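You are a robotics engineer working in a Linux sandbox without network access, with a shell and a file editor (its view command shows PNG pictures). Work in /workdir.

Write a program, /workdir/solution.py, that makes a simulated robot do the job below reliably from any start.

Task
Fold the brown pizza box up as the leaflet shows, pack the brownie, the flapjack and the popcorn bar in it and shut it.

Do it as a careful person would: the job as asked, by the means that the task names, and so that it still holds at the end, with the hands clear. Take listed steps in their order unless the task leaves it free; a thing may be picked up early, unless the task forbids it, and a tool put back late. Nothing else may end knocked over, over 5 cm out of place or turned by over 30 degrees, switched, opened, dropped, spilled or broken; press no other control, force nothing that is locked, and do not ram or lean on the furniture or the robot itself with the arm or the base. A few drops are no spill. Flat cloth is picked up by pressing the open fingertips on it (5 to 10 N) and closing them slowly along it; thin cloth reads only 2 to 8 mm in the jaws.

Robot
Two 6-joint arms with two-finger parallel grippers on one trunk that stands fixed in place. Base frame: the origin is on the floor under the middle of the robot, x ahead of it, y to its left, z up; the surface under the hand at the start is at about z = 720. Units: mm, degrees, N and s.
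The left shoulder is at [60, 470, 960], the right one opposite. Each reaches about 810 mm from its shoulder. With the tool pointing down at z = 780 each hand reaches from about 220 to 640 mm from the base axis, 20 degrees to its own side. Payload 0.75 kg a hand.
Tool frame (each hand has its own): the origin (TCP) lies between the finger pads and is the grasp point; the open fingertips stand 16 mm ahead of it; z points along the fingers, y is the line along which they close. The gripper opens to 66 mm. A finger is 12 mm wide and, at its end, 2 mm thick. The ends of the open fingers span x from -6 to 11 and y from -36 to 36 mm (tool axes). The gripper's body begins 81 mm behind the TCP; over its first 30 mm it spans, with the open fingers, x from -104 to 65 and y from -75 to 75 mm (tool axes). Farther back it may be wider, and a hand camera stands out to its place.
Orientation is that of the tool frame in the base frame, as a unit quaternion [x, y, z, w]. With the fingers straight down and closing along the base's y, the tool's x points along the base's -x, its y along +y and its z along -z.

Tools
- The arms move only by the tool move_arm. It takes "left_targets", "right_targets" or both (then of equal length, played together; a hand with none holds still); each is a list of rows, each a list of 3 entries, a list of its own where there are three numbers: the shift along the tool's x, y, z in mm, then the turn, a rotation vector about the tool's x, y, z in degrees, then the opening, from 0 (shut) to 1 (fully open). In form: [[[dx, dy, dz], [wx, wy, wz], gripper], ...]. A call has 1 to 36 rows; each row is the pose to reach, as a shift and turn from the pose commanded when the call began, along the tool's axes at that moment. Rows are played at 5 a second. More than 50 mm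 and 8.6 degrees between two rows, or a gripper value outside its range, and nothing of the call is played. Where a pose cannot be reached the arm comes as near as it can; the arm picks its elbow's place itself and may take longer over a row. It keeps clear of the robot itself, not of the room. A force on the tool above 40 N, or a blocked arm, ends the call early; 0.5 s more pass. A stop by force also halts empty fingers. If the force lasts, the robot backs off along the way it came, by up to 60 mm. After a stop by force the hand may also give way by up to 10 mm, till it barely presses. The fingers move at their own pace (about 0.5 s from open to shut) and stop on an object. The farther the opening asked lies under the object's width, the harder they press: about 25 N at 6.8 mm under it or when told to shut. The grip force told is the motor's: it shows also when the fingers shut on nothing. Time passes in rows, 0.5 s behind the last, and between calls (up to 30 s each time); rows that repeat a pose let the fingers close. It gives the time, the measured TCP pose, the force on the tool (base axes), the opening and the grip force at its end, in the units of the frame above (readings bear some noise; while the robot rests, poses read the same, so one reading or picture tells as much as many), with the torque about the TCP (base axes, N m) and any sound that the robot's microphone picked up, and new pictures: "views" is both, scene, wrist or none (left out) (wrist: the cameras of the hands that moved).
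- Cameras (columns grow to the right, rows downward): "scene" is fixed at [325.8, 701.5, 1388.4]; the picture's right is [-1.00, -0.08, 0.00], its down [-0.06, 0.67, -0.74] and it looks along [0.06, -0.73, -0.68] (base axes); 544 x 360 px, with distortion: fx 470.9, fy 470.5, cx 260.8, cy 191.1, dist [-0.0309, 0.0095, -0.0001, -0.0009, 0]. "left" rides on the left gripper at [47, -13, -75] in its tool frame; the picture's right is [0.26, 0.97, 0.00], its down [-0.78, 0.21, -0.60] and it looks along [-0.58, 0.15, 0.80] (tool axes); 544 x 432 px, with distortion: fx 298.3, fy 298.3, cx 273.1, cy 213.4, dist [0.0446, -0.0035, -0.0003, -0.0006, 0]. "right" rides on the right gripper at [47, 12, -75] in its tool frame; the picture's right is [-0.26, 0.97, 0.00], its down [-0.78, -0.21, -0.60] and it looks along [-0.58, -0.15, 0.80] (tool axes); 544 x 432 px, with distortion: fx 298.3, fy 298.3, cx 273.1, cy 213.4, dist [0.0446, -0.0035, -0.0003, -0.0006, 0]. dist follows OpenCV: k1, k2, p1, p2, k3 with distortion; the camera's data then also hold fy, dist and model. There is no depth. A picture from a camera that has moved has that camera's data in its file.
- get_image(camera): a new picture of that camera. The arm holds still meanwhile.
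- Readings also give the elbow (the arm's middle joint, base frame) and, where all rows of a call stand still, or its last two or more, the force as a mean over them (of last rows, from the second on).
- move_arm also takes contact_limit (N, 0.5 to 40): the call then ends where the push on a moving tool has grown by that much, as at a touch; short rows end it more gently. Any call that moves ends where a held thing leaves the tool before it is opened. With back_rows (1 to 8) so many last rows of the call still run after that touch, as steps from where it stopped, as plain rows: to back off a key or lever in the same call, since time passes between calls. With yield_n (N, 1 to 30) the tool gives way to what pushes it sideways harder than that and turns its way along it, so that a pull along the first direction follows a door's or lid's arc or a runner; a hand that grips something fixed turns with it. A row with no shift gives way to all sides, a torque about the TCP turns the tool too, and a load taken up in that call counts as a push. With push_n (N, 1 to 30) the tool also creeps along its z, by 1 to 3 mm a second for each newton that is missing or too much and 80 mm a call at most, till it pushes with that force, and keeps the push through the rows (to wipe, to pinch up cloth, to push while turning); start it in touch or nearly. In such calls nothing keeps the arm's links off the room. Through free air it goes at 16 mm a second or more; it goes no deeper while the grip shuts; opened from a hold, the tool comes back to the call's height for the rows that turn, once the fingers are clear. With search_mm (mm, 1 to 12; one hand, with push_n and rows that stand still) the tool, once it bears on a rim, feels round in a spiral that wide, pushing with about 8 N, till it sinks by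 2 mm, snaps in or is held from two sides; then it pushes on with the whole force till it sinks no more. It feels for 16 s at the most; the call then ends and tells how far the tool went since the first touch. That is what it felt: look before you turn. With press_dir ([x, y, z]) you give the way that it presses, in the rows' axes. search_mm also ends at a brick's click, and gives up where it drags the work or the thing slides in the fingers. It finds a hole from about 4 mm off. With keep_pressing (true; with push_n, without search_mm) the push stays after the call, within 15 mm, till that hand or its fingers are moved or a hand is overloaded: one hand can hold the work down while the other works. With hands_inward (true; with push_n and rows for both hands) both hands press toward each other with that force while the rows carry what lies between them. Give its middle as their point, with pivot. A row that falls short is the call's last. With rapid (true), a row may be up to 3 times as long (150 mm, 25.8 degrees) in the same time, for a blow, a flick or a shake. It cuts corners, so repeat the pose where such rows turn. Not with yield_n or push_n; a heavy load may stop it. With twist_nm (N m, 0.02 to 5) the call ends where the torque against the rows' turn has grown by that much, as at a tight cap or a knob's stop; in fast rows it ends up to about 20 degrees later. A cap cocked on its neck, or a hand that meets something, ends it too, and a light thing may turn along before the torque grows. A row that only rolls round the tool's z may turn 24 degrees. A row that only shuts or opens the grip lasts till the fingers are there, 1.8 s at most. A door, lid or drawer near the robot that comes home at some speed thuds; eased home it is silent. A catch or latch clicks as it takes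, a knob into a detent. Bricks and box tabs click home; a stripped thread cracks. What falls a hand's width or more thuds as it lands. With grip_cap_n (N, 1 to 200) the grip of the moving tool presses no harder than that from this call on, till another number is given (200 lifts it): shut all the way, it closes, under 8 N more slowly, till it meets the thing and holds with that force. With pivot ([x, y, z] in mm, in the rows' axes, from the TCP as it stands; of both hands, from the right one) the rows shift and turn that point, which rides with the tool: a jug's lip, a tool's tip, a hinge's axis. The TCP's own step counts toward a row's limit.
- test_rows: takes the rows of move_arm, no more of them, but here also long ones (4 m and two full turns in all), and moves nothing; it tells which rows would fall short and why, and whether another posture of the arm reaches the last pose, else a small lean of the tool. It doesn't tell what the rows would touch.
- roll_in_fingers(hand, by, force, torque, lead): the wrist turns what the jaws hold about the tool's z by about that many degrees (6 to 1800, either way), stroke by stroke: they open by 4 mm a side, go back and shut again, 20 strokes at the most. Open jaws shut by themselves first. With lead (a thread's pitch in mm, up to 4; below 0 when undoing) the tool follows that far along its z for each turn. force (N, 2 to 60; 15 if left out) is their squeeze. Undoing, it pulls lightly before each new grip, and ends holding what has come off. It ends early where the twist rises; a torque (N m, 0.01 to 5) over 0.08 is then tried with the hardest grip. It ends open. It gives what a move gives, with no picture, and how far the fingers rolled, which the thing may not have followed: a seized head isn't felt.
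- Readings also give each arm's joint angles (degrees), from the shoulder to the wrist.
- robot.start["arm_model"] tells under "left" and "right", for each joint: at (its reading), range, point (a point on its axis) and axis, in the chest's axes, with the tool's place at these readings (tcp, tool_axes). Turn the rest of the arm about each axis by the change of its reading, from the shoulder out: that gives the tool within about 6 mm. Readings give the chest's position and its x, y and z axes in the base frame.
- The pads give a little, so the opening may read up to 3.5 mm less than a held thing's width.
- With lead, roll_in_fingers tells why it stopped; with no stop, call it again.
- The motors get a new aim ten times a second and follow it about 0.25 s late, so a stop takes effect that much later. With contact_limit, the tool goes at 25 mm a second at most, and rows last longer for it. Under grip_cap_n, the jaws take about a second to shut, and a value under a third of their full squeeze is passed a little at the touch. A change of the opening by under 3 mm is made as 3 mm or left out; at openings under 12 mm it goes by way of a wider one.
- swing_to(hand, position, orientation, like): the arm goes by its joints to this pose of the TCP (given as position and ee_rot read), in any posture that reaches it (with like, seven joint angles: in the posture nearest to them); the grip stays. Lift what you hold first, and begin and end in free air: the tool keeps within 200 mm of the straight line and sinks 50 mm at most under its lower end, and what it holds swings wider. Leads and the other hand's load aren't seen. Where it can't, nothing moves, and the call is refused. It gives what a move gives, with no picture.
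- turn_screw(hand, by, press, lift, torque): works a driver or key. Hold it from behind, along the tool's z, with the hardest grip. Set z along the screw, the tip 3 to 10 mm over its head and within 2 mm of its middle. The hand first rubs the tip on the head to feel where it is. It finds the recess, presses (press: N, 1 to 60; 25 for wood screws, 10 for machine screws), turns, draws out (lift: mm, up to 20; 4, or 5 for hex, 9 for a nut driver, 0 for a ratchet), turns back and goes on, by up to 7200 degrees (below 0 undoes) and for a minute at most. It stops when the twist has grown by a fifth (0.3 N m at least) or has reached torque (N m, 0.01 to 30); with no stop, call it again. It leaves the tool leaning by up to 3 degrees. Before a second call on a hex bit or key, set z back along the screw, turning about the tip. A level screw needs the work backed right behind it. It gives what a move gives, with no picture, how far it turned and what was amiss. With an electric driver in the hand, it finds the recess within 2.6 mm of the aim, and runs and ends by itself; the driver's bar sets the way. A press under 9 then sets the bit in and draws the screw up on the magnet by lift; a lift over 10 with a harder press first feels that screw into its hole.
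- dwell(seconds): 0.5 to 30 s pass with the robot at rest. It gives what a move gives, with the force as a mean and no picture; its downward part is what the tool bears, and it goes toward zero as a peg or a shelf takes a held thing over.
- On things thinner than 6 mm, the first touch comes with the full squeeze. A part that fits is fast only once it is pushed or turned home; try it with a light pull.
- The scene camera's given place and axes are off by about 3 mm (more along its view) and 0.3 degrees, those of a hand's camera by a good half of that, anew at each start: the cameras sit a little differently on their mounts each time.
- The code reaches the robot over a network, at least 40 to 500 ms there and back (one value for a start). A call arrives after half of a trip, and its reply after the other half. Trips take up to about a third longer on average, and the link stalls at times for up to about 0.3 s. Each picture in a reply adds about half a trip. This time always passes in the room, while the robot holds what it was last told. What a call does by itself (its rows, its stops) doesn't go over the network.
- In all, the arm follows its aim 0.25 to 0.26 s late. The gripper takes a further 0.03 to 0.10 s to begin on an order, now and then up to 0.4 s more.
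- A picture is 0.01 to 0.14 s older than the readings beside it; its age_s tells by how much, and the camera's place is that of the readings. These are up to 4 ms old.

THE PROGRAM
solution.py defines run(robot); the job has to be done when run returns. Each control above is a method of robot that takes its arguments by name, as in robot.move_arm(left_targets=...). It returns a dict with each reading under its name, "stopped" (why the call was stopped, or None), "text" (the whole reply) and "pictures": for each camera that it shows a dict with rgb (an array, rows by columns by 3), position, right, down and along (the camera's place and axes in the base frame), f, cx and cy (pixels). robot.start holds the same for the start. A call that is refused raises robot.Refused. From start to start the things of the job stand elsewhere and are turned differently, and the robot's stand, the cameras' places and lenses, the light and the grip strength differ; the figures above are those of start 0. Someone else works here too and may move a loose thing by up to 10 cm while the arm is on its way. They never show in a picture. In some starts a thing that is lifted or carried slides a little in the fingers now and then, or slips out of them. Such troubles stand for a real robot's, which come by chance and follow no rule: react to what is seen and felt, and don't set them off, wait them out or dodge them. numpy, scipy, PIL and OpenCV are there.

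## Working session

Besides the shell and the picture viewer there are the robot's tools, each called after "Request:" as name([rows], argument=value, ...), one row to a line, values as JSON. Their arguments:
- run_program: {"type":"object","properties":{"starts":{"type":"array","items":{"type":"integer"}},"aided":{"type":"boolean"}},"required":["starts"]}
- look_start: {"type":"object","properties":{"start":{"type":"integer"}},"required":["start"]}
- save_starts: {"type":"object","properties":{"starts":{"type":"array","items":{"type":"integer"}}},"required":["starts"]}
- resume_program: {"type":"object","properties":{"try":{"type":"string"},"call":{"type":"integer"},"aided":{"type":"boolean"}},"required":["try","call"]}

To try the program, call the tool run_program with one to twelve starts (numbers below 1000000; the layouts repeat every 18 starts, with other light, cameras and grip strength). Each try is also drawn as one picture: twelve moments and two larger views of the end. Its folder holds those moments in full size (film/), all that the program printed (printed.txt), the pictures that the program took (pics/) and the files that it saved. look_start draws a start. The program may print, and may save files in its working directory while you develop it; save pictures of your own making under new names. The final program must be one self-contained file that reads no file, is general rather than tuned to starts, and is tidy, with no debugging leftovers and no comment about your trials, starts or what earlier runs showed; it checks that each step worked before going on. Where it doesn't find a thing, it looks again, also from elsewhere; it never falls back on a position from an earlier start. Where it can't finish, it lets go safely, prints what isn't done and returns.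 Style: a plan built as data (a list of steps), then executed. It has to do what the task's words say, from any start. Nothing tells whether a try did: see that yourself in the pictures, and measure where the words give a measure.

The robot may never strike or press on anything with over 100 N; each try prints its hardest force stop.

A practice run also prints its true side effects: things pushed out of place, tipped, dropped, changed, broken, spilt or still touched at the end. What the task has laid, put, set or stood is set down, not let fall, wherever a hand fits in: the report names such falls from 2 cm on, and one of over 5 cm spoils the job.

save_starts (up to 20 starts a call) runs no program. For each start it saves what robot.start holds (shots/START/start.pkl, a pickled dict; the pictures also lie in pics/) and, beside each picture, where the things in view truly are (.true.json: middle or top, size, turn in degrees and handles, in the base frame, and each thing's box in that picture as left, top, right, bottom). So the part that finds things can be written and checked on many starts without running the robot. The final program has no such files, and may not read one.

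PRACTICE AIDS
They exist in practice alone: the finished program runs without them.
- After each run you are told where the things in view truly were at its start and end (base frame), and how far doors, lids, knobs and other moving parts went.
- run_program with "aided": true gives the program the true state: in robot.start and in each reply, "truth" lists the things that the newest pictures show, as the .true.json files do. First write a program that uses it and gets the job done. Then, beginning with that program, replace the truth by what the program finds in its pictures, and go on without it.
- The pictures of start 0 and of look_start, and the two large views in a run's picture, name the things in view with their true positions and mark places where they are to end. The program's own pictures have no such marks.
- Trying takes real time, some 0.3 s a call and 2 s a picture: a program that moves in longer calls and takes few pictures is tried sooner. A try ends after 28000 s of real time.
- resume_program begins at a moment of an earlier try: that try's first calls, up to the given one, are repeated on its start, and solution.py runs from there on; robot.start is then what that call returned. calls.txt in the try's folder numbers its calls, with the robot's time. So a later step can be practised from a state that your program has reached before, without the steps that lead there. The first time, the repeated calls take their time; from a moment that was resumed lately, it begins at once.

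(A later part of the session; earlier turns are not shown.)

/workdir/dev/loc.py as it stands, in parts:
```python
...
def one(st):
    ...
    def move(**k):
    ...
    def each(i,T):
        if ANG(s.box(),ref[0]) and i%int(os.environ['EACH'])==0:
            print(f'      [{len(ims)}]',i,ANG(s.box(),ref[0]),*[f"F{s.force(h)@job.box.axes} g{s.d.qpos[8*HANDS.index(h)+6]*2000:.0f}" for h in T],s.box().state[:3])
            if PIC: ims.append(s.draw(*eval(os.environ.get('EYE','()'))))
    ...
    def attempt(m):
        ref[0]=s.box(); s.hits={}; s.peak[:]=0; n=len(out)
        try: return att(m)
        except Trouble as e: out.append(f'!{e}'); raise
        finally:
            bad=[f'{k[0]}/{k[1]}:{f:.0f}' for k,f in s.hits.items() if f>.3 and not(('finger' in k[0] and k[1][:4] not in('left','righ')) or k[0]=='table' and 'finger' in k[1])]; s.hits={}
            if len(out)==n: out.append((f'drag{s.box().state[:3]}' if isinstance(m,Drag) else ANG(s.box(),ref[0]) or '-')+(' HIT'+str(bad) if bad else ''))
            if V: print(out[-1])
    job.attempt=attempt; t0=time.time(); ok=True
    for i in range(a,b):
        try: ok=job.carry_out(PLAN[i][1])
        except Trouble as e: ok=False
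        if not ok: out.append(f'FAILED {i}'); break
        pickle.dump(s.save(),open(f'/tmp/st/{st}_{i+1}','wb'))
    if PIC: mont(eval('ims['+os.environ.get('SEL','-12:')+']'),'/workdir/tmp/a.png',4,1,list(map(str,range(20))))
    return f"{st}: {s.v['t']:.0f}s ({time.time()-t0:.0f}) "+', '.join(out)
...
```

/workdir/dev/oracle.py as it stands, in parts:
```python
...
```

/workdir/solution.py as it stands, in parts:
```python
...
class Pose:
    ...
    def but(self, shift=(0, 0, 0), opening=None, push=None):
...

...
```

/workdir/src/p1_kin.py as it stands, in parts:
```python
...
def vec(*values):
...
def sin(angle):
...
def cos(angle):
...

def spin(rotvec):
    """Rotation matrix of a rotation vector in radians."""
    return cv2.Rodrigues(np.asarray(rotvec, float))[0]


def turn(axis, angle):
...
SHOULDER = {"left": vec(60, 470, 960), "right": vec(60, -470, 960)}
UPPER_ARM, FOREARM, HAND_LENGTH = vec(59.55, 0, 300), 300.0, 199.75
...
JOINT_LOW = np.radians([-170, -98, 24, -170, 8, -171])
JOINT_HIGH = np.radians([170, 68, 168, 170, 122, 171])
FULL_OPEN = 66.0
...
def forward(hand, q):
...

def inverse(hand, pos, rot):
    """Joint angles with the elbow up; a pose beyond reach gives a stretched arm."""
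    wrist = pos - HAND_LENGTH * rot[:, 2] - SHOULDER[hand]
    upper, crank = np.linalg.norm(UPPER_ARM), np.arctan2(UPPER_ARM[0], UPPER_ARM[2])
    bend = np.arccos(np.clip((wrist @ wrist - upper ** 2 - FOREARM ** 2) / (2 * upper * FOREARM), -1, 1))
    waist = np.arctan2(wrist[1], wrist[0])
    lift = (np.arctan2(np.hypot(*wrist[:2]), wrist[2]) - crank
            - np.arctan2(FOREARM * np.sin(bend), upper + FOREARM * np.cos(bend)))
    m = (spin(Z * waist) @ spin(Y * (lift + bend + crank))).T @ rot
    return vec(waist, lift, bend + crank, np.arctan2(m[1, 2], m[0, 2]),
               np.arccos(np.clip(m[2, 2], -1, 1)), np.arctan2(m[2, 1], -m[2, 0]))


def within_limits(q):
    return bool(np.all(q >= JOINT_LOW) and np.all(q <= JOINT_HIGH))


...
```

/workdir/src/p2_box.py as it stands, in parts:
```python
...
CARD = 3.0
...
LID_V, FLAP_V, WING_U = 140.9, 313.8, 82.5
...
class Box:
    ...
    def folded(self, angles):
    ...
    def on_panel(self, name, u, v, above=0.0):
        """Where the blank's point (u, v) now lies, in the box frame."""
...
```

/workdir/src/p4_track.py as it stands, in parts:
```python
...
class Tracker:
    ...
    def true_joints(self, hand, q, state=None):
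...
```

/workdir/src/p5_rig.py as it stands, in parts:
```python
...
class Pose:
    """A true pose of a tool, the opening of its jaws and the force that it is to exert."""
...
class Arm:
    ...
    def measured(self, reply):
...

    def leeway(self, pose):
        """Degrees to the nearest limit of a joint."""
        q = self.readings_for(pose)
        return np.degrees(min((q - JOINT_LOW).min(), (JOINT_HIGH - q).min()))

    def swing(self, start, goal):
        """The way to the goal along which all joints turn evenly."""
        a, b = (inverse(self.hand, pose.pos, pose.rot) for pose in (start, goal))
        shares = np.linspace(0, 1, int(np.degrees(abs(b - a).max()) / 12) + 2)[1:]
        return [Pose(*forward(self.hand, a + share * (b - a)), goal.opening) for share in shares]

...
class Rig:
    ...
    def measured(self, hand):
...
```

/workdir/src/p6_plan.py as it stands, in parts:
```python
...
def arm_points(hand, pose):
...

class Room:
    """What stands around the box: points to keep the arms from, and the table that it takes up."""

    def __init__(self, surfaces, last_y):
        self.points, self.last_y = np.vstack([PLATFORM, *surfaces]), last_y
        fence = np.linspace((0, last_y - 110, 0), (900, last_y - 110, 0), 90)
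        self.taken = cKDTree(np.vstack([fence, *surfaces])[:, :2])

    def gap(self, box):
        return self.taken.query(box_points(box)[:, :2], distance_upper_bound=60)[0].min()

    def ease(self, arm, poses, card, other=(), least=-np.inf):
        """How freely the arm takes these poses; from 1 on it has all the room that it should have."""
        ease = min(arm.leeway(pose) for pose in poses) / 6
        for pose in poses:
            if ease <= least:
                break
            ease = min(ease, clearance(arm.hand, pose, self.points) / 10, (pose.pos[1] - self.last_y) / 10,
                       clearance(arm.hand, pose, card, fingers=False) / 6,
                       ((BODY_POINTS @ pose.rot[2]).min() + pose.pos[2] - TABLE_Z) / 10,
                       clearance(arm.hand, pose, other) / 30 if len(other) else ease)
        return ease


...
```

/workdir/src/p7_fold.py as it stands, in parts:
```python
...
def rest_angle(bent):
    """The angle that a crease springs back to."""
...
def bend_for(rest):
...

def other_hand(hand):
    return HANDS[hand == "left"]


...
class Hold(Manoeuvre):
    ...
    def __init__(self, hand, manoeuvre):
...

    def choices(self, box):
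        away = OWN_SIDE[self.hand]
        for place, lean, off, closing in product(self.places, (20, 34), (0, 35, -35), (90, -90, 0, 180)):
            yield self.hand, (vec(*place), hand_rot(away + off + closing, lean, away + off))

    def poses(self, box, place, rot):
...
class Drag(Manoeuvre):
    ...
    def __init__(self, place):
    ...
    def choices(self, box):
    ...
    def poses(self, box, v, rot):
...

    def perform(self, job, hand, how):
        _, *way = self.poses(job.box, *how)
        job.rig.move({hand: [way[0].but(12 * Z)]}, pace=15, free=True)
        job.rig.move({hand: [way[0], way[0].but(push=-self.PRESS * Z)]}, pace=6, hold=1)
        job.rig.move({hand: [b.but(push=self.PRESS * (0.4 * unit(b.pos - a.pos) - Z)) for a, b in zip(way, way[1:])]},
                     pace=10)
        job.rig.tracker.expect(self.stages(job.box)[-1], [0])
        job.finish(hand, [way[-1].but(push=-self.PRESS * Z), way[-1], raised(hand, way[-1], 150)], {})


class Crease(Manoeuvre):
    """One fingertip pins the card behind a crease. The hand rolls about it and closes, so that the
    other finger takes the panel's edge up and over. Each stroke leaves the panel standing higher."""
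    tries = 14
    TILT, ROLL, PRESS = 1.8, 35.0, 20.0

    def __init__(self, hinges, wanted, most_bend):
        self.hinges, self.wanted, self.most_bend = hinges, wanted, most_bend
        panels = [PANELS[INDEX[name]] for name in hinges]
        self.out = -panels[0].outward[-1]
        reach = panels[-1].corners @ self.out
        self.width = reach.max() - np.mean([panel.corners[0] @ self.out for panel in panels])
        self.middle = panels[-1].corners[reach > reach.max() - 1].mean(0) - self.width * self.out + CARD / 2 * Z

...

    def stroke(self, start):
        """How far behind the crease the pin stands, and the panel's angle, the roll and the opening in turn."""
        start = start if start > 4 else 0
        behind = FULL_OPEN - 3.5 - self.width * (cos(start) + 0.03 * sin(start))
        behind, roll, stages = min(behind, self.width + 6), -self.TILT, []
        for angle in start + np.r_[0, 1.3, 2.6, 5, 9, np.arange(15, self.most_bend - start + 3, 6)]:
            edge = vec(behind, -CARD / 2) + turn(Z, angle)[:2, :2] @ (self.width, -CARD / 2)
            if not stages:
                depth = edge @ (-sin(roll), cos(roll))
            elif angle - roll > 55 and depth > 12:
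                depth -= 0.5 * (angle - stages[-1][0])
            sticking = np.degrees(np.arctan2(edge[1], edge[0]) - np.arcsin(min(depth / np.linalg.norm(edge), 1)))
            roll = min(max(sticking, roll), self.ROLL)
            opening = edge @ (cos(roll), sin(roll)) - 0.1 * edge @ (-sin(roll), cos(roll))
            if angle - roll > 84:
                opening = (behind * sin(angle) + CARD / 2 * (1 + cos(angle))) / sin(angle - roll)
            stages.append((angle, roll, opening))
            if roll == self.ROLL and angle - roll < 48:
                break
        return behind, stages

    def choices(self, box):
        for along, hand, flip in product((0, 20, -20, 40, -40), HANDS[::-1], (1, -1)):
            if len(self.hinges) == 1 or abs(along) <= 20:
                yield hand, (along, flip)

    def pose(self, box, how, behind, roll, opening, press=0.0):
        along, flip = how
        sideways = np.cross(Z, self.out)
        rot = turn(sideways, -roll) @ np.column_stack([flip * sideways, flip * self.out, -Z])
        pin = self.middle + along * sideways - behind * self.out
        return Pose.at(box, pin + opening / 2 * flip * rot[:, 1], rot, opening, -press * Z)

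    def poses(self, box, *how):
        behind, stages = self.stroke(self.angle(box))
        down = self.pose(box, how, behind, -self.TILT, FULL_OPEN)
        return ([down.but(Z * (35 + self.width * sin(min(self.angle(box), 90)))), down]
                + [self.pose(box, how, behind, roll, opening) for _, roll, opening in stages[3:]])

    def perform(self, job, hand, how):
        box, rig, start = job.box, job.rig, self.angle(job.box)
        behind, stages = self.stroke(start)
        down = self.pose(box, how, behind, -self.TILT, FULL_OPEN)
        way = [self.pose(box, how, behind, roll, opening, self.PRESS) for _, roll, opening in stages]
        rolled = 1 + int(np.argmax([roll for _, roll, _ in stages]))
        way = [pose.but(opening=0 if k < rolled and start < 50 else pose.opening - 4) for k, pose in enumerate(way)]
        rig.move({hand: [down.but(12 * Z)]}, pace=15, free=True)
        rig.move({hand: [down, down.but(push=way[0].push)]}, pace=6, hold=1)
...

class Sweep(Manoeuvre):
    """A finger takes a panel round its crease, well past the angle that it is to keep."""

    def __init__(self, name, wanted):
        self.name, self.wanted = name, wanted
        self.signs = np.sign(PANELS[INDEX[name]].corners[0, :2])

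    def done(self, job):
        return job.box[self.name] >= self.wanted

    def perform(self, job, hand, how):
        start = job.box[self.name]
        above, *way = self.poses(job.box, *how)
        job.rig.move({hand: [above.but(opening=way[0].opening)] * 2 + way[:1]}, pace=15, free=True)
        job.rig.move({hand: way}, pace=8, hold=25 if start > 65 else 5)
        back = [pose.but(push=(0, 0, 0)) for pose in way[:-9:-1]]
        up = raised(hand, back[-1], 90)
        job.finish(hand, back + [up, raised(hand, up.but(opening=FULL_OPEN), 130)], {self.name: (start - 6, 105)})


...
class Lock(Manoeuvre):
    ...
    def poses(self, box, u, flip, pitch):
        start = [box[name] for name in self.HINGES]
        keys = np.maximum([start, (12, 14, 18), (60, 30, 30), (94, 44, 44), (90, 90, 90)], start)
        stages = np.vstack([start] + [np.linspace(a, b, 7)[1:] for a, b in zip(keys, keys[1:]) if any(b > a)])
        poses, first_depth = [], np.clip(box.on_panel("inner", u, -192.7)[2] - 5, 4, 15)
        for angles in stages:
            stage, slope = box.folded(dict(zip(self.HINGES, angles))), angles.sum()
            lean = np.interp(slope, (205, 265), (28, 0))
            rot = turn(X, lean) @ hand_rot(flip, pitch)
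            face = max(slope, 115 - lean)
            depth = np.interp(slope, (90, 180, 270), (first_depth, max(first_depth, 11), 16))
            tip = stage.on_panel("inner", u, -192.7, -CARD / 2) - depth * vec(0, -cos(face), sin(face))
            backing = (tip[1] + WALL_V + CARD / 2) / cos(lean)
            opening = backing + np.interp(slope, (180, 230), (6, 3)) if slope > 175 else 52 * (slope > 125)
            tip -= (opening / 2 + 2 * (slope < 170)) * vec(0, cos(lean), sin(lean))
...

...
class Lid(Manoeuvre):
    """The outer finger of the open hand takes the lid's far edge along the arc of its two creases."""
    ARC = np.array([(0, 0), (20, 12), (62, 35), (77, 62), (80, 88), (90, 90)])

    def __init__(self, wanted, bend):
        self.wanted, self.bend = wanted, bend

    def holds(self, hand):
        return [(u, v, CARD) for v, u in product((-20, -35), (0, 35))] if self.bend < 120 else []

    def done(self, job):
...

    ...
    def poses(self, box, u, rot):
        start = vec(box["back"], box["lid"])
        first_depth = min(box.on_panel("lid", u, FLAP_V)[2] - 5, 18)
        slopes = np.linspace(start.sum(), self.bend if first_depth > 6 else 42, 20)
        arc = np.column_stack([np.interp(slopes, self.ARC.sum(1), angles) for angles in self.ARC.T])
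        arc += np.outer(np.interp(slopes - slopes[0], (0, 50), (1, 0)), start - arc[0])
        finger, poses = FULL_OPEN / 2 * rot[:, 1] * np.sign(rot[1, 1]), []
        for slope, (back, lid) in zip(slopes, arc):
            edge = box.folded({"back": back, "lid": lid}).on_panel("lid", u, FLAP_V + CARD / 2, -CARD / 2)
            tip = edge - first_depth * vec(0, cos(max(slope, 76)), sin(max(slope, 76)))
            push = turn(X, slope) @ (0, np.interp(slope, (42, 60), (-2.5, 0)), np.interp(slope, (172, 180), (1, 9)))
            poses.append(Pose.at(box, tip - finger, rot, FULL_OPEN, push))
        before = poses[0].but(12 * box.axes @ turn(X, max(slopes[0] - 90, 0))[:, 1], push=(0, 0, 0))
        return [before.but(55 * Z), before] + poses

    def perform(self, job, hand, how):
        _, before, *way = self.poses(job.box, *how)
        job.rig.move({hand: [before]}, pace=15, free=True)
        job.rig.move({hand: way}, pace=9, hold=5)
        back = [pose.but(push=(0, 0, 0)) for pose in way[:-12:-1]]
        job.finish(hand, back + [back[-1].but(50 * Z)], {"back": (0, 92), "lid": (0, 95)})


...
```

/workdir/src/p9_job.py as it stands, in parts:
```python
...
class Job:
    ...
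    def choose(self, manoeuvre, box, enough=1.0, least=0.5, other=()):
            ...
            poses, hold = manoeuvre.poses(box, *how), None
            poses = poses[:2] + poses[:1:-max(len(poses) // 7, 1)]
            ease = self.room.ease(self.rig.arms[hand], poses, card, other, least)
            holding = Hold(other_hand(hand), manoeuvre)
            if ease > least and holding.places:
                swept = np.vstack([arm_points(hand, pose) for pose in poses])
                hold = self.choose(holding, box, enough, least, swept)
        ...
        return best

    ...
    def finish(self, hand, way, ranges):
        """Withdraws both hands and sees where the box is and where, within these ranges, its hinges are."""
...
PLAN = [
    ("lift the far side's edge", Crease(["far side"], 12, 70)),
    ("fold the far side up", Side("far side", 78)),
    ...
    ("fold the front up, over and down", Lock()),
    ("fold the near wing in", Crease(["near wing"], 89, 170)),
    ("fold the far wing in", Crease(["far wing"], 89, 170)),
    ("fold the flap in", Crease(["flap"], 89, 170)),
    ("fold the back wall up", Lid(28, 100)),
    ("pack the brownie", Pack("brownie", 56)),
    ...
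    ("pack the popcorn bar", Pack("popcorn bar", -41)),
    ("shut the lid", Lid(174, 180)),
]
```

```bash
cd /workdir && export OMP_NUM_THREADS=1; python3 - <<'E'
s=open('/workdir/src/p7_fold.py').read()
a=s.index("    def stroke(self, start):"); b=s.index("    def choices(self, box):\n        for along")
s=s[:a]+'''    def stroke(self, start):
        """How far behind the crease the pin stands, and the panel's angle, the roll and the opening in turn."""
        start = start if start > 4 else 0
        behind = FULL_OPEN - 3.5 - self.width * (cos(start) + 0.03 * sin(start))
        behind, roll, stages = min(behind, self.width + 10), -self.TILT, []
        end = min(bend_for(self.wanted + 5), 174) if start > 52 else 120
        for angle in start + np.r_[0, 1.3, 2.6, 5, 9, np.linspace(15, end - start, int(end - start) // 6)]:
            along, outward = vec(cos(angle), sin(angle)), vec(sin(angle), -cos(angle))
            root = vec(behind, -CARD / 2) + CARD / 2 * outward
            edge = root + self.width * along
            if not stages or angle < 84 + max(roll for _, roll, _ in stages):
                if not stages:
                    depth = edge @ (-sin(roll), cos(roll))
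                elif angle - roll > 55 and depth > 10:
                    depth -= 0.55 * (angle - stages[-1][0])
                roll = np.clip(bearing(edge) - np.degrees(np.arcsin(depth / np.linalg.norm(edge))), roll, self.ROLL)
                opening, depth = edge @ (cos(roll), sin(roll)), edge @ (-sin(roll), cos(roll))
                stages.append((angle, roll, opening - 0.1 * depth))
                if roll == self.ROLL and angle - roll < 48:
                    break
            else:
                tip = edge - depth * along
                stages.append((angle, bearing(tip), np.linalg.norm(tip)))
        return behind, stages

'''+s[b:]
a=s.index("    def perform(self, job, hand, how):\n        box, rig, start"); b=s.index("class Sweep")
s=s[:a]+'''    def perform(self, job, hand, how):
        box, rig, start = job.box, job.rig, self.angle(job.box)
        behind, stages = self.stroke(start)
        down, way = self.pose(box, how, behind, -self.TILT, FULL_OPEN), []
        for angle, roll, opening in stages:
            push = box.axes @ (-self.PRESS * Z - np.interp(angle, (70, 110, 140, 170), (0, 5, 5, 0)) * self.out)
            way.append(self.pose(box, how, behind, roll, opening).but(0, (opening - 4) * (angle - roll > 45), push))
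        rig.move({hand: [down.but(12 * Z)]}, pace=15, free=True)
        rig.move({hand: [down, down.but(push=way[0].push)]}, pace=6, hold=1)
        rig.move({hand: [down.but(opening=way[0].opening, push=way[0].push)] * 4 + way[1:3]}, grip_cap_n=6)
        if start < 15:
            rig.move({hand: way[3:7]}, pace=8, grip_cap_n=11)
        rig.move({hand: way[7 if start < 15 else 3:]}, pace=6, hold=20 * (start > 75), grip_cap_n=8 if start < 25 else 10)
        rest, width = rest_angle(stages[-1][0]), rig.measured(hand).opening
        behind -= (stages[-1][2] - width) / 2
        back = [(roll, opening + 4) for angle, roll, opening in stages[::-1] if angle > 121] or [(stages[-1][1], width)]
        back = [self.pose(box, how, behind, *stage) for stage in back + [(back[-1][0], FULL_OPEN)]]
        share = 1 / len(self.hinges)
        job.finish(hand, [pose.but(push=-8 * Z) for pose in back] + [back[-1].but(45 * Z), down.but(110 * Z)],
                   {name: ((start - 6) * share, (max(start, rest) + 14) * share) for name in self.hinges})


'''+s[b:]
s=s.replace('''    def __init__(self, hinges, wanted, most_bend):
        self.hinges, self.wanted, self.most_bend = hinges, wanted, most_bend''','''    def __init__(self, hinges, wanted):
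        self.hinges, self.wanted = hinges, wanted''')
s=s.replace("def pose(self, box, how, behind, roll, opening, press=0.0):","def pose(self, box, how, behind, roll, opening):").replace("rot, opening, -press * Z)","rot, opening)")
open('/workdir/src/p7_fold.py','w').write(s)
s=open('/workdir/src/p9_job.py').read()
s=s.replace(", 12, 70)",", 12)").replace(", 89, 170)",", 89)")
open('/workdir/src/p9_job.py','w').write(s)
s=open('/workdir/src/p1_kin.py').read()
s=s.replace('''def spin(rotvec):''','''def bearing(v):
    return np.degrees(np.arctan2(v[1], v[0]))


def spin(rotvec):''')
open('/workdir/src/p1_kin.py','w').write(s)
s=open('/workdir/dev/loc.py').read()
s=s.replace("except Trouble as e: out.append(f'!{e}'); raise","except Trouble as e: out.append(f'!{e}'); raise (KeyError() if 'no room' in str(e) or sum(o[0]=='!' for o in out[-3:])==3 else e)").replace("except Trouble as e: ok=False","except (Trouble,KeyError) as e: ok=False")
open('/workdir/dev/loc.py','w').write(s)
E
time python3 dev/loc.py 0 10 2>&1 | tail -30
```

```text
0: 798s (15) NW=26, NW=65, NW=95, FW=22, FW=30, -, !the right arm does not reach[(7, array([  33.,   26.,  128.,  -68.,   13., -173.]))], !the right arm does not reach[(7, array([ 34.,  25., 129., -54.,  14., 177.]))], !the right arm does not reach[(7, array([  36.,   25.,  131.,  -55.,   15., -177.]))], FAILED 11
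real	0m15.647s
user	0m15.441s
sys	0m0.110s
```

```bash
cd /workdir && export OMP_NUM_THREADS=1; TRIES=3 EACH=2 python3 dev/loc.py 0 11 12 -v 2>&1 | cut -c1-110| grep -v "g6[56] " | tail -60
```

```text
   t699 r10 e[ 2. -1.  3.] F[7. 2. 6.] g66/0 [357. -63. 189.]   
   t701 r2 e[ 4.  1. -1.] F[7. 2. 7.] g66/0 [357. -63. 189.]   
   t703 r8 e[-0. -0.  0.] F[ 8.  2. 26.] g66/0 [357. -63. 189.]   
   t705 r6 e[-1. -0.  0.] F[-6. -2. 10.] g63/6 [357. -63. 189.] FW=3  
      [0] 0 FW=4 F[-6. -2. 10.] g63 [357. -63. 189.]
      [0] 2 FW=10 F[-6. -2. 10.] g62 [357. -63. 189.]
   t707 r4 e[-1. -0.  0.] F[-6. -2. 11.] g61/11 [357. -63. 189.] FW=21  
      [0] 0 FW=23 F[-6. -2. 11.] g61 [357. -63. 189.]
      [0] 2 FW=33 F[-4. -2. 13.] g59 [357. -63. 189.]
      [0] 4 FW=42 F[-2. -2. 15.] g58 [357. -63. 189.]
      [0] 6 FW=48 F[ 1. -1. 16.] g56 [357. -63. 189.]
      [0] 8 FW=20 F[-4. -0.  2.] g26 [356. -63. 188.]
   t709 r10 e[ 4. -2. -7.] F[-4. -1.  2.] g0/8 [356. -63. 188.] FW=20  
      [0] 0 FW=20 F[6. 2. 8.] g-1 [356. -63. 188.]
      [0] 2 FW=20 F[15.  4. 20.] g-1 [361. -61. 189.]
      [0] 4 FW=20 F[10.  2. 15.] g44 [363. -60. 189.]
   t714 r17 e[-2. -1.  2.] F[7. 2. 5.] g66/0 [363. -60. 189.] FW=20  
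FW=20
   t715 r5 e[-0.  0.  1.] F[5. 2. 6.] g66/0 [363. -60. 189.]   
   t717 r3 e[-2. -0.  2.] F[-2. -1.  4.] g66/0 [363. -60. 189.]   
   t719 r9 e[-1.  0.  0.] F[ 1.  0. 24.] g66/0 [363. -60. 189.]   
   t721 r6 e[-0.  0.  0.] F[-7. -2. 13.] g59/6 [363. -60. 189.] FW=24  
      [0] 0 FW=25 F[-8. -2. 12.] g59 [363. -60. 189.]
      [0] 2 FW=31 F[-8. -2. 12.] g58 [363. -60. 189.]
      [0] 4 FW=42 F[-7. -2. 13.] g56 [363. -60. 189.]
      [0] 6 FW=54 F[-6. -2. 14.] g53 [363. -60. 189.]
      [0] 8 FW=66 F[-5. -2. 15.] g49 [363. -60. 189.]
      [0] 10 FW=45 F[-5. -1. 14.] g42 [354. -60. 187.]
      [0] 12 FW=41 F[-7. -1. 14.] g37 [351. -59. 186.]
      [0] 14 FW=42 F[-7. -0. 20.] g36 [350. -59. 186.]
      [0] 16 FW=42 F[-8. -0. 25.] g36 [350. -59. 186.]
   t726 r18 e[-9.  2.  6.] F[-8. -0. 26.] g36/8 [350. -59. 186.] FW=45  
      [0] 0 FW=45 F[-12.  -2.  17.] g36 [350. -59. 186.]
      [0] 2 FW=43 F[-15.  -3.  -3.] g36 [349. -58. 186.]
   t730 r17 e[ 1. -0. -2.] F[7. 2. 5.] g66/0 [347. -58. 185.] FW=34  
FW=34
   t732 r6 e[-1.  0.  0.] F[-3. -0.  4.] g66/0 [347. -58. 185.]   
   t733 r3 e[-0.  0.  0.] F[-3. -1.  4.] g66/0 [347. -58. 185.]   
   t736 r9 e[0. 0. 0.] F[ 2.  2. 26.] g66/0 [347. -58. 185.]   
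   t738 r6 e[-0.  0.  0.] F[-6. -2. 12.] g60/6 [347. -58. 185.] FW=38  
      [0] 0 FW=39 F[-6. -2. 12.] g60 [347. -58. 185.]
      [0] 2 FW=46 F[-6. -2. 12.] g58 [347. -58. 185.]
      [0] 4 FW=56 F[-6. -2. 12.] g51 [346. -57. 185.]
      [0] 6 FW=63 F[-7. -3. 12.] g47 [345. -57. 184.]
      [0] 8 FW=69 F[-6. -3. 13.] g47 [345. -57. 184.]
      [0] 10 FW=75 F[-4. -2. 15.] g46 [345. -57. 184.]
      [0] 12 FW=80 F[-4. -1. 19.] g44 [345. -57. 184.]
      [0] 14 FW=69 F[-3.  0. 24.] g42 [340. -56. 183.]
      [0] 16 FW=51 F[-4.  1. 25.] g36 [333. -54. 182.]
      [0] 18 FW=51 F[-6.  0. 25.] g36 [333. -54. 182.]
   t743 r20 e[-8.  1.  4.] F[-7. -0. 26.] g36/10 [333. -54. 182.] FW=53  
      [0] 0 FW=54 F[-10.  -1.  20.] g36 [333. -54. 182.]
      [0] 2 FW=53 F[-14.  -4.  -0.] g36 [332. -54. 181.]
   t747 r16 e[ 1. -1. -1.] F[7. 2. 5.] g66/0 [330. -54. 181.] FW=42  
FW=42
0: 747s (6) FW=20, FW=34, FW=42, FAILED 11
```

```bash
cd /workdir && export OMP_NUM_THREADS=1; python3 - <<'E'
s=open('/workdir/src/p7_fold.py').read()
a=s.index("        down, way = self.pose(box, how, behind, -self.TILT, FULL_OPEN), []"); b=s.index("        rest, width = rest_angle")
s=s[:a]+'''        down = self.pose(box, how, behind, -self.TILT, FULL_OPEN)

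        def pressed(angle, roll, opening, squeeze):
            push = -self.PRESS * Z - np.interp(angle, (25, 60, 140, 170), (0, 4, 5, 0)) * self.out
            return self.pose(box, how, behind, roll, opening).but(0, max(opening - squeeze, 0), box.axes @ push)

        rig.move({hand: [down.but(12 * Z)]}, pace=15, free=True)
        rig.move({hand: [down, down.but(push=-self.PRESS * Z)]}, pace=6, hold=1)
        rig.move({hand: [pressed(*stage, 12 if start < 45 else 4) for stage in stages[:1] * 3 + stages[:3]]}, grip_cap_n=6)
        squeeze = np.clip(stages[2][2] - rig.measured(hand).opening + 3, 1, 9) if start < 45 else 4
        rig.move({hand: [pressed(*stage, squeeze) for stage in stages[3:]]}, pace=6, hold=20 * (start > 75), grip_cap_n=11)
'''+s[b:]
open('/workdir/src/p7_fold.py','w').write(s)
s=open('/workdir/src/p1_kin.py').read()
a=s.index("def inverse"); b=s.index("def within_limits")
s=s[:a]+'''def inverse(hand, pos, rot):
    """Joint angles, with the elbow up, for one pose or many; a pose beyond reach gives a stretched arm."""
    x, y, z = (pos - HAND_LENGTH * rot[..., 2] - SHOULDER[hand]).T
    upper, crank = np.linalg.norm(UPPER_ARM), np.arctan2(UPPER_ARM[0], UPPER_ARM[2])
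    bend = np.arccos(np.clip((x * x + y * y + z * z - upper ** 2 - FOREARM ** 2) / (2 * upper * FOREARM), -1, 1))
    waist = np.arctan2(y, x)
    pitch = np.arctan2(np.hypot(x, y), z) + bend - np.arctan2(FOREARM * np.sin(bend), upper + FOREARM * np.cos(bend))
    ahead, left, up = np.moveaxis(rot, (-2, -1), (0, 1))
    ahead, left = np.cos(waist) * ahead + np.sin(waist) * left, np.cos(waist) * left - np.sin(waist) * ahead
    under, along = np.cos(pitch) * ahead - np.sin(pitch) * up, np.sin(pitch) * ahead + np.cos(pitch) * up
    return vec(waist, pitch - bend - crank, bend + crank, np.arctan2(left[2], under[2]),
               np.arccos(np.clip(along[2], -1, 1)), np.arctan2(along[1], -along[0])).T


'''+s[b:]
open('/workdir/src/p1_kin.py','w').write(s)
s=open('/workdir/src/p5_rig.py').read()
a=s.index("    def leeway"); b=s.index("    def swing")
s=s[:a]+'''    def leeway(self, poses):
        """Degrees to the nearest limit of a joint along these poses."""
        q = inverse(self.hand, np.array([pose.pos for pose in poses]), np.array([pose.rot for pose in poses]))
        q = np.unwrap(q - self.tracker.true_joints(self.hand, 0), axis=0)
        return np.degrees(min((q - JOINT_LOW).min(), (JOINT_HIGH - q).min()))

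'''+s[b:]
open('/workdir/src/p5_rig.py','w').write(s)
s=open('/workdir/src/p6_plan.py').read()
s=s.replace('''        ease = min(arm.leeway(pose) for pose in poses) / 6
        for pose in poses:''','''        ease = arm.leeway(poses) / 6
        for pose in some(poses):''')
s=s.replace('''class Room:''','''def some(poses):
    return poses[:2] + poses[:1:-max(len(poses) // 7, 1)]


class Room:''')
open('/workdir/src/p6_plan.py','w').write(s)
s=open('/workdir/src/p9_job.py').read()
s=s.replace("            poses = poses[:2] + poses[:1:-max(len(poses) // 7, 1)]\n","").replace("arm_points(hand, pose) for pose in poses]","arm_points(hand, pose) for pose in some(poses)]")
open('/workdir/src/p9_job.py','w').write(s)
E
python3 - <<'E'
exec(open('/workdir/tmp/base.py').read())
q=vec(.3,.2,1.5,.7,.9,-2); print(inverse('left',*forward('left',q)))
E
time python3 dev/loc.py 0 10 2>&1 | tail -30
```

```text
[ 0.3  0.2  1.5  0.7  0.9 -2. ]
0: 1055s (45) NW=22, NW=35, NW=59, NW=94, drag[372. -49. 194.], FW=25, FW=41, FW=65, FW=95, flap=20, flap=30, flap=49, flap=67, flap=95, -, -, -, -, -, -, FAILED 13
real	0m46.187s
user	0m45.488s
sys	0m0.088s
```

```bash
cd /workdir && export OMP_NUM_THREADS=1; sed -i 's/if ANG(s.box(),ref\[0\]) and i%/if (ANG(s.box(),ref[0]) or "ALL" in os.environ) and i%/' dev/loc.py; TRIES=1 EACH=3 SEL=3:11 EYE="((420,260,60),(0,260,60),700)" python3 dev/loc.py 0 13 14 -v -p 2>&1 | tail -22
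```

```text
   t920 l32 e[-3. -2.  5.] F[  4. -10.   7.] g66/0 [326.  -8. 184.]   
   t926 r30 e[0. 1. 2.] F[-2. -2.  6.] g66/0 [326.  -8. 184.]   
   t928 l6 e[-1.  0.  2.] F[ 1. -3.  6.] g0/17 [326.  -8. 184.]   
   t931 l7 e[ 0. -1.  1.] F[  4. -10.  25.] g0/17 [326.  -8. 184.]   
   t932 r4 e[-1.  1.  1.] F[-1.  0.  6.] g66/0 [326.  -8. 184.]   
      [5] 6 back=2 lid=3 F[ 2.  3. -5.] g66 [326.  -8. 184.]
   t938 r26 e[ 2. -3.  0.] F[ 1.  1. -6.] g66/0 [326.  -8. 184.]   
   t942 r15 e[ 1.  0. -1.] F[ 2. -0. -6.] g66/0 [326.  -8. 184.]   
   t945 l11 e[ 0. -1. -4.] F[ 0. -2. -5.] g66/0 [326.  -8. 184.]   
-
0: 945s (5) -, FAILED 13
```

View /workdir/tmp/a.png

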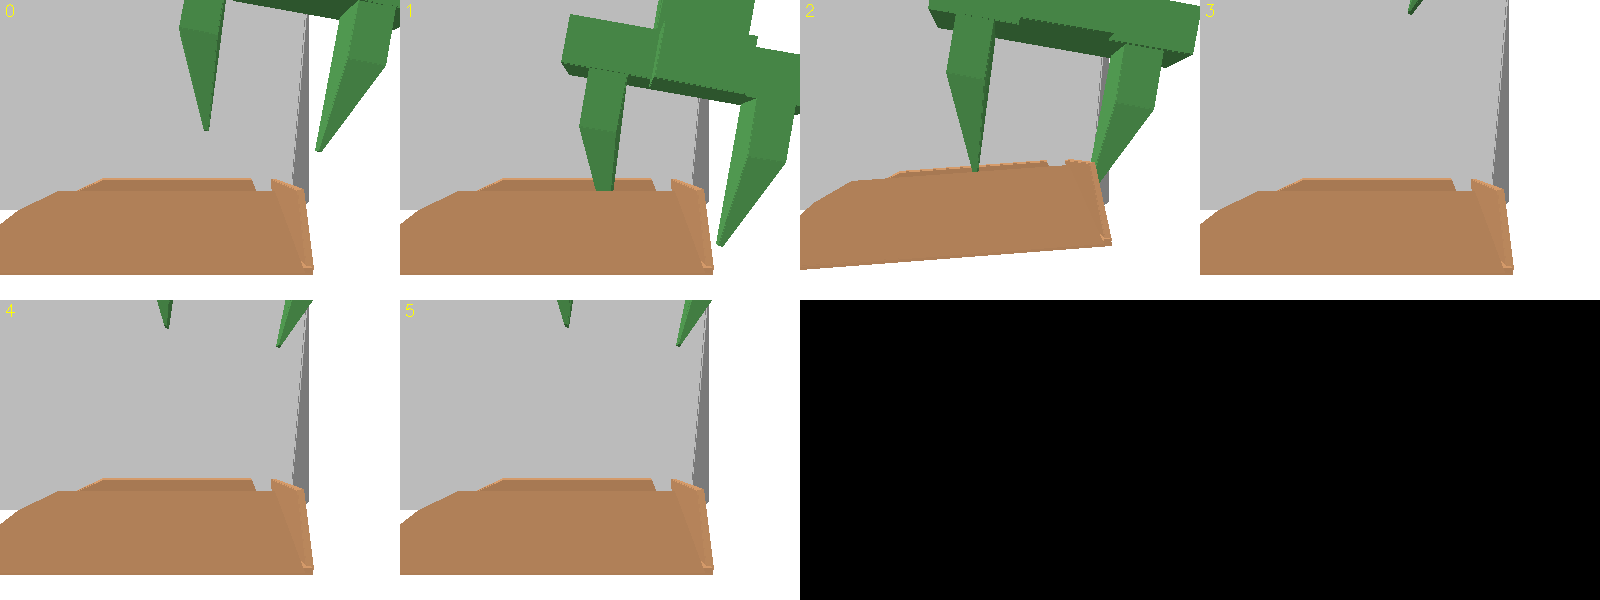

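```bash
cd /workdir && export OMP_NUM_THREADS=1; python3 - <<'E'
s=open('/workdir/src/p7_fold.py').read()
a=s.index('        start = vec(box["back"], box["lid"])'); b=s.index("        before = poses[0].but(12 * box.axes @ turn(X")
s=s[:a]+'''        start = vec(box["back"], box["lid"])
        depth = min(box.on_panel("lid", u, FLAP_V)[2] - 5, 18)
        if depth > 6:
            slopes, overlap = np.linspace(start.sum(), self.bend, 20), 0
            arc = np.column_stack([np.interp(slopes, self.ARC.sum(1), angles) for angles in self.ARC.T])
            arc += np.outer(np.interp(slopes - slopes[0], (0, 50), (1, 0)), start - arc[0])
        else:
            arc, overlap = np.linspace(start, (start[0], 48), 12), 4
        finger, poses = FULL_OPEN / 2 * rot[:, 1] * np.sign(rot[1, 1]), []
        for back, lid in arc:
            slope = back + lid
            edge = box.folded({"back": back, "lid": lid}).on_panel("lid", u, FLAP_V + CARD / 2 - overlap, -CARD / 2)
            tip = edge - depth * turn(X, slope + 90 if overlap else max(slope, 76))[:, 1]
            push = turn(X, slope) @ (0, -overlap, np.interp(slope, (172, 180), (1, 9)))
            poses.append(Pose.at(box, tip - finger, rot, FULL_OPEN, push))
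'''+s[b:].replace("12 * box.axes @ turn(X, max(slopes[0] - 90, 0))","14 * box.axes @ turn(X, max(start.sum() - 90, 0))")
open('/workdir/src/p7_fold.py','w').write(s)
E
time python3 dev/loc.py 0 13 2>&1 | tail -30
```

```text
0: 1207s (34) back=-2 lid=17, lid=27, -, -, -, -, -, -, -, !a move was cut short (force), !a move was cut short (force), !a move was cut short (force), FAILED 17
real	0m34.788s
user	0m34.100s
sys	0m0.096s
```

```bash
cd /workdir && export OMP_NUM_THREADS=1; sed -i "s/ANG(s.box(),ref\[0\]) or '-')/ANG(s.box(),ref[0]) or (str([s.box().to_box(p) for p,y in s.bars()]).replace('array','') if isinstance(m,Pack) else '-'))/" dev/loc.py; TRIES=2 EACH=5 SEL=-12:-4 EYE="((620,160,120),(0,160,120),600)" python3 dev/loc.py 0 13 14 -v -p 2>&1 | tail -16; python3 dev/loc.py 0 14 17 -v | cut -c1-150 | tail -50
```

```text
   t963 r36 e[2. 0. 0.] F[5. 6. 3.] g66/0 [326.  -5. 184.] back=0 lid=27  
      [34] 0 back=0 lid=27 F[4. 6. 3.] g66 [326.  -5. 184.]
      [35] 5 back=0 lid=27 F[4. 7. 3.] g66 [326.  -5. 184.]
   t965 r9 e[ 2. -0.  0.] F[4. 7. 3.] g66/0 [326.  -5. 184.] back=0 lid=27  
      [37] 0 back=0 lid=27 F[5. 6. 3.] g66 [326.  -5. 184.]
      [38] 5 back=0 lid=27 F[-4. -6. -3.] g66 [326.  -5. 184.]
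      [39] 10 back=0 lid=27 F[-5. -6. -4.] g66 [326.  -5. 184.]
      [40] 15 back=0 lid=27 F[-5. -5. -4.] g66 [326.  -5. 184.]
      [41] 20 back=0 lid=27 F[-4. -4. -5.] g66 [326.  -5. 184.]
   t971 r24 e[ 1.  1. -0.] F[ 1. -0. -6.] g66/0 [326.  -5. 184.] back=0 lid=27  
      [43] 0 back=0 lid=27 F[ 5. -9. 25.] g-2 [326.  -5. 184.]
      [44] 5 lid=27 F[-4. 11. -8.] g-2 [326.  -5. 184.]
      [45] 10 lid=27 F[ 1. -1. -4.] g46 [326.  -5. 184.]
   t974 l11 e[ 0. -1. -4.] F[ 1. -2. -4.] g66/0 [326.  -5. 184.] lid=27  
lid=27
0: 974s (15) back=-2 lid=17, lid=27, FAILED 13
   t1034 r22 e[0. 0. 5.] F[-8. -0. -3.] g66/0 [325.   1. 184.]   
   t1042 l36 e[-1.  2.  6.] F[ 7. -4.  4.] g66/0 [325.   1. 184.]   
   t1048 l26 e[-2.  3.  9.] F[ 8. -4.  7.] g66/0 [325.   1. 184.]   
   t1050 l4 e[-1.  1.  3.] F[-2.  2.  5.] g58/0 [325.   1. 184.]   
   t1051 l4 e[-0. -0.  0.] F[0. 0. 6.] g58/0 [325.   1. 184.]   
   t1053 l6 e[-0. -0. -0.] F[1. 0. 6.] g38/4 [325.   1. 184.]   
   t1059 l25 e[-4. -1. -0.] F[ 3. -8.  4.] g38/4 [325.   1. 184.]   
   t1061 l4 e[-1.  0.  1.] F[-1.  2.  3.] g38/4 [325.   1. 184.]   
   t1063 l6 e[ 0. -1. -0.] F[ 1. -4.  6.] g38/4 [325.   1. 184.]   
   t1066 l14 e[ 2.  1. -5.] F[ 1. -2. -4.] g66/0 [325.   1. 184.]   
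[([ 1., 56., 15.]), ([-201., -218.,   16.]), ([-258., -178.,   16.])]
   t1073 l32 e[ 3.  2. -1.] F[-7.  5. -6.] g66/0 [325.   1. 184.]   
   t1075 l4 e[-0.  2.  4.] F[-2.  2.  4.] g58/0 [325.   1. 184.]   
   t1077 l4 e[0. 1. 1.] F[-1.  1.  4.] g58/0 [325.   1. 184.]   
   t1079 l6 e[0. 1. 0.] F[-1.  1.  5.] g38/4 [325.   1. 184.]   
   t1084 l22 e[-5. -2.  0.] F[ 3. -8.  4.] g38/4 [325.   1. 184.]   
   t1085 l4 e[-1.  0.  1.] F[-2.  2.  3.] g38/4 [325.   1. 184.]   
   t1087 l6 e[-0. -0.  0.] F[-1. -0.  6.] g38/4 [325.   1. 184.]   
   t1091 l14 e[ 0. -0. -5.] F[ 0. -3. -5.] g66/0 [325.   1. 184.]   
[([ 1., 56., 15.]), ([-0.,  7., 15.]), ([-258., -178.,   16.])]
   t1095 l14 e[2. 4. 3.] F[ 7. -4.  4.] g66/0 [325.   1. 184.]   
   t1096 l4 e[0. 2. 2.] F[-2.  2.  4.] g58/0 [325.   1. 184.]   
   t1098 l4 e[ 0.  1. -0.] F[-0.  1.  4.] g58/0 [325.   1. 184.]   
   t1100 l6 e[ 0.  1. -0.] F[0. 1. 5.] g38/4 [325.   1. 184.]   
   t1105 l21 e[-3. -4. -4.] F[-4.  7. -6.] g38/4 [325.   1. 184.]   
   t1106 l4 e[-1.  0.  4.] F[-2.  2.  4.] g38/4 [325.   1. 184.]   
   t1108 l6 e[ 0. -1. -0.] F[-1.  0.  6.] g38/4 [325.   1. 184.]   
   t1112 l14 e[ 0. -1. -4.] F[ 1. -2. -5.] g66/0 [325.   1. 184.]   
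[([ 1., 56., 15.]), ([-0.,  9., 15.]), ([ -1., -40.,  15.])]
0: 1112s (6) [([ 1., 56., 15.]), ([-201., -218.,   16.]), ([-258., -178.,   16.])], [([ 1., 56., 15.]), ([-0.,  7., 15.]), ([-258., -178.,   16.])], [
```

View /workdir/tmp/a.png

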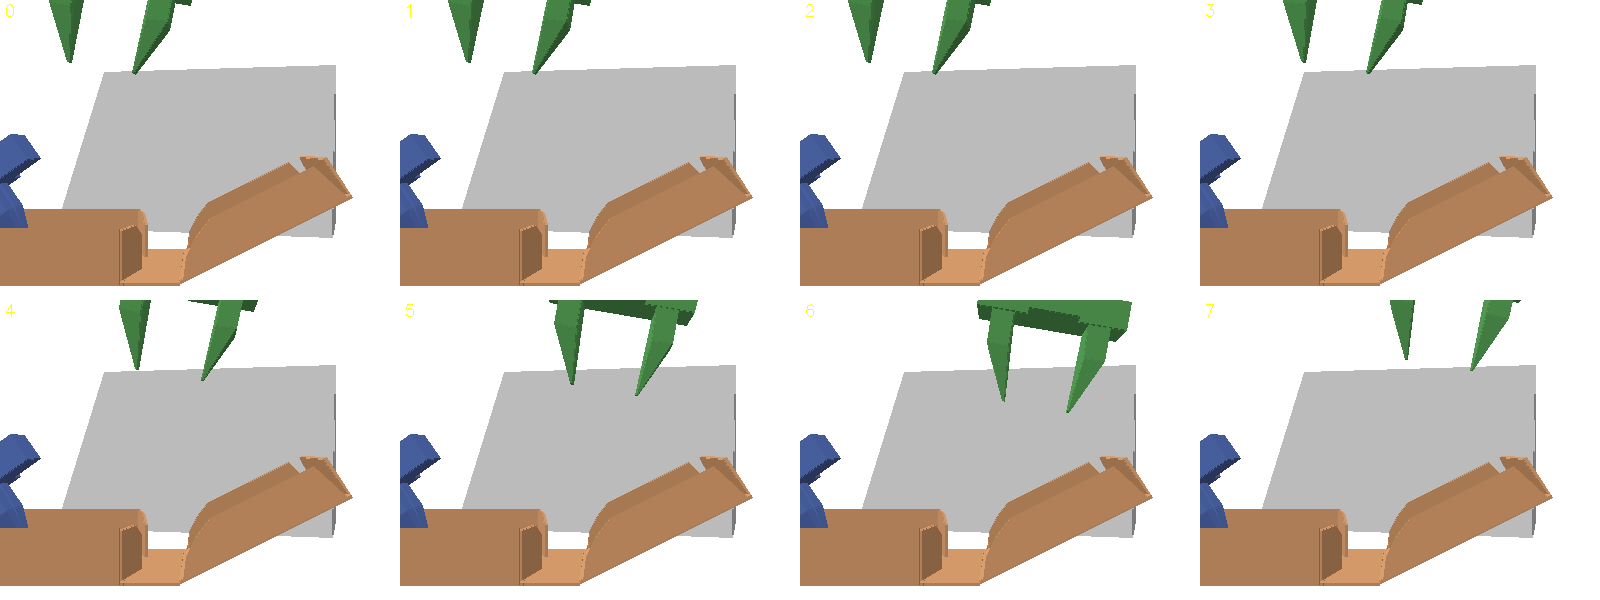

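```bash
cd /workdir && export OMP_NUM_THREADS=1; python3 - <<'E'
s=open('/workdir/src/p7_fold.py').read()
a=s.index('        start = vec(box["back"], box["lid"])'); b=s.index("        before = poses[0].but(14 * box.axes @ turn(X")
s=s[:a]+'''        start = vec(box["back"], box["lid"])
        depth = min(box.on_panel("lid", u, FLAP_V)[2] - 5, 22)
        keys = np.maximum(self.arc if depth > 6 else [(0, 48)], np.minimum(start + 14 * (depth > 6), (80, 88)))
        finger, poses = FULL_OPEN / 2 * rot[:, 1] * np.sign(rot[1, 1]), []
        for back, lid in between([start, *keys], 4):
            slope = back + lid
            overlap = np.interp(slope, (45, 70), (3, 0)) if depth > 6 else 4
            edge = box.folded({"back": back, "lid": lid}).on_panel("lid", u, FLAP_V + CARD / 2 - overlap, -CARD / 2)
            tip = edge - depth * turn(X, max(slope, 75) if depth > 6 else slope + 90)[:, 1]
            push = turn(X, slope) @ (0, -overlap, np.interp(slope, (172, 180), (1, 9)))
            poses.append(Pose.at(box, tip - finger, rot, FULL_OPEN, push))
'''+s[b:]
s=s.replace('''    ARC = np.array([(0, 0), (20, 12), (62, 35), (77, 62), (80, 88), (90, 90)])

    def __init__(self, wanted, bend):
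        self.wanted, self.bend = wanted, bend''','''
    def __init__(self, wanted, arc):
        self.wanted, self.arc = wanted, arc''').replace("if self.bend < 120 else []","if self.wanted < 90 else []")
s=s.replace('''def other_hand''','''def between(keys, step):
    """Rows of angles that lead from key to key, by at most this step."""
    keys = np.array(keys, float)
    return np.vstack([keys[0]] + [np.linspace(a, b, int(np.ceil(abs(b - a).max() / step)) + 1)[1:]
                                  for a, b in zip(keys, keys[1:])])


def other_hand''')
s=s.replace('''        stages = np.vstack([start] + [np.linspace(a, b, 7)[1:] for a, b in zip(keys, keys[1:]) if any(b > a)])
''','').replace("for angles in stages:","for angles in between(keys, 7):")
s=s.replace("for pose in way[:-12:-1]]","for pose in way[:-min(len(way), 13):-2]]")
open('/workdir/src/p7_fold.py','w').write(s)
s=open('/workdir/src/p9_job.py').read()
s=s.replace("Lid(28, 100)","Lid(40, [(14, 14), (72, 42)])").replace("Lid(174, 180)","Lid(174, [(14, 14), (77, 62), (80, 88), (90, 90)])")
open('/workdir/src/p9_job.py','w').write(s)
E
time python3 dev/loc.py 0 13 2>&1 | tail -30;  TRIES=1 EACH=5 SEL=-16:-4 EYE="((620,60,120),(0,60,120),500)" python3 dev/loc.py 0 17 18 -v -p 2>&1 | tail -26
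```

```text
0: 1121s (35) back=-2 lid=17, back=10 lid=45, [([ 3., 56., 15.]), ([-199., -220.,   16.]), ([-258., -181.,   16.])], [([ 3., 57., 15.]), ([ 1.,  8., 15.]), ([-258., -181.,   16.])], [([ 3., 57., 15.]), ([ 1., 10., 15.]), ([ -1., -39.,  15.])], -, -, back=14 lid=71 NBE=96 FBE=96 HIT['tray/front:4'], !a move was cut short (force), !a move was cut short (force), !a move was cut short (force), FAILED 17
   t1063 l23 e[-0.  3.  5.] F[-7.  6. -4.] g66/0 [323.   2. 183.]   
   t1067 r20 e[ 5.  2. -1.] F[6. 6. 5.] g66/0 [323.   2. 183.]   
   t1069 r4 e[ 0. -0.  1.] F[-2.  0.  6.] g66/0 [323.   2. 183.]   
      [3] 5 lid=53 F[5. 6. 5.] g66 [323.   2. 183.]
      [4] 10 top=88 back=12 lid=64 F[4. 6. 4.] g66 [323.   2. 183.]
      [5] 15 top=87 back=13 lid=74 F[4. 7. 3.] g66 [323.   2. 183.]
      [6] 20 top=86 back=14 lid=79 F[4. 7. 3.] g66 [322.  17. 183.]
      [7] 25 top=86 back=14 lid=86 F[4. 7. 3.] g66 [322.  25. 183.]
      [8] 30 top=85 back=15 lid=91 F[4. 8. 5.] g66 [322.  40. 183.]
      [9] 35 top=85 back=15 lid=91 F[4. 9. 6.] g66 [321.  70. 182.]
   t1077 r36 e[-1.  3. -1.] F[4. 9. 5.] g66/0 [321.  76. 182.] top=85 back=15 lid=91  
      [11] 0 top=85 back=15 lid=91 F[ 4. 10.  6.] g66 [321.  78. 182.]
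      [12] 5 top=85 back=15 lid=91 F[3. 9. 6.] g66 [320. 106. 182.]
      [13] 10 back=35 lid=79 NBE=93 FBE=92 F[ 6. 14. 12.] g66 [320. 107. 182.]
      [14] 15 back=37 lid=87 flap=104 NS=92 NBE=120 NW=116 FS=92 FBE=119 FW=116 F[ 7. 16. 20.] g67 [320. 107. 182.]
      [15] 20 back=27 lid=113 flap=106 NBE=139 NW=127 FBE=139 FW=128 F[ 4.  9. 15.] g66 [320. 107. 182.]
      [16] 25 back=25 lid=130 flap=106 NBE=173 NW=106 FBE=173 FW=107 F[ 4.  9. 22.] g66 [320. 107. 182.]
      [17] 30 top=88 back=27 lid=130 flap=104 NBE=174 NW=106 FBE=173 FW=106 F[ 4.  9. 25.] g67 [320. 107. 182.]
   t1084 r31 e[ 0. -6. 16.] F[ 4.  9. 25.] g67/4 [320. 107. 182.] top=88 back=27 lid=130 flap=104 NBE=174 NW=106 FBE=174 FW=106  
      [19] 0 top=88 back=28 lid=130 flap=104 NBE=174 NW=106 FBE=174 FW=106 F[ 4.  8. 23.] g67 [320. 107. 182.]
      [20] 5 back=31 lid=118 flap=105 NBE=167 NW=107 FBE=166 FW=107 F[-4. -9. -2.] g66 [318. 100. 182.]
      [21] 10 back=31 lid=86 NBE=117 NW=103 FBE=116 FW=103 F[-3. -5. -2.] g66 [319. 108. 182.]
      [22] 15 back=25 lid=80 NBE=97 FBE=97 F[ 1.  1. -4.] g66 [319. 108. 182.]
   t1088 r16 e[ 2.  0. -3.] F[ 1.  1. -4.] g66/0 [319. 108. 182.] back=15 lid=72 NBE=97 FBE=97  
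back=15 lid=72 NBE=97 FBE=97 HIT['tray/front:7']
0: 1088s (15) back=15 lid=72 NBE=97 FBE=97 HIT['tray/front:7'], FAILED 17
real	0m35.934s
user	0m34.571s
sys	0m0.089s
```

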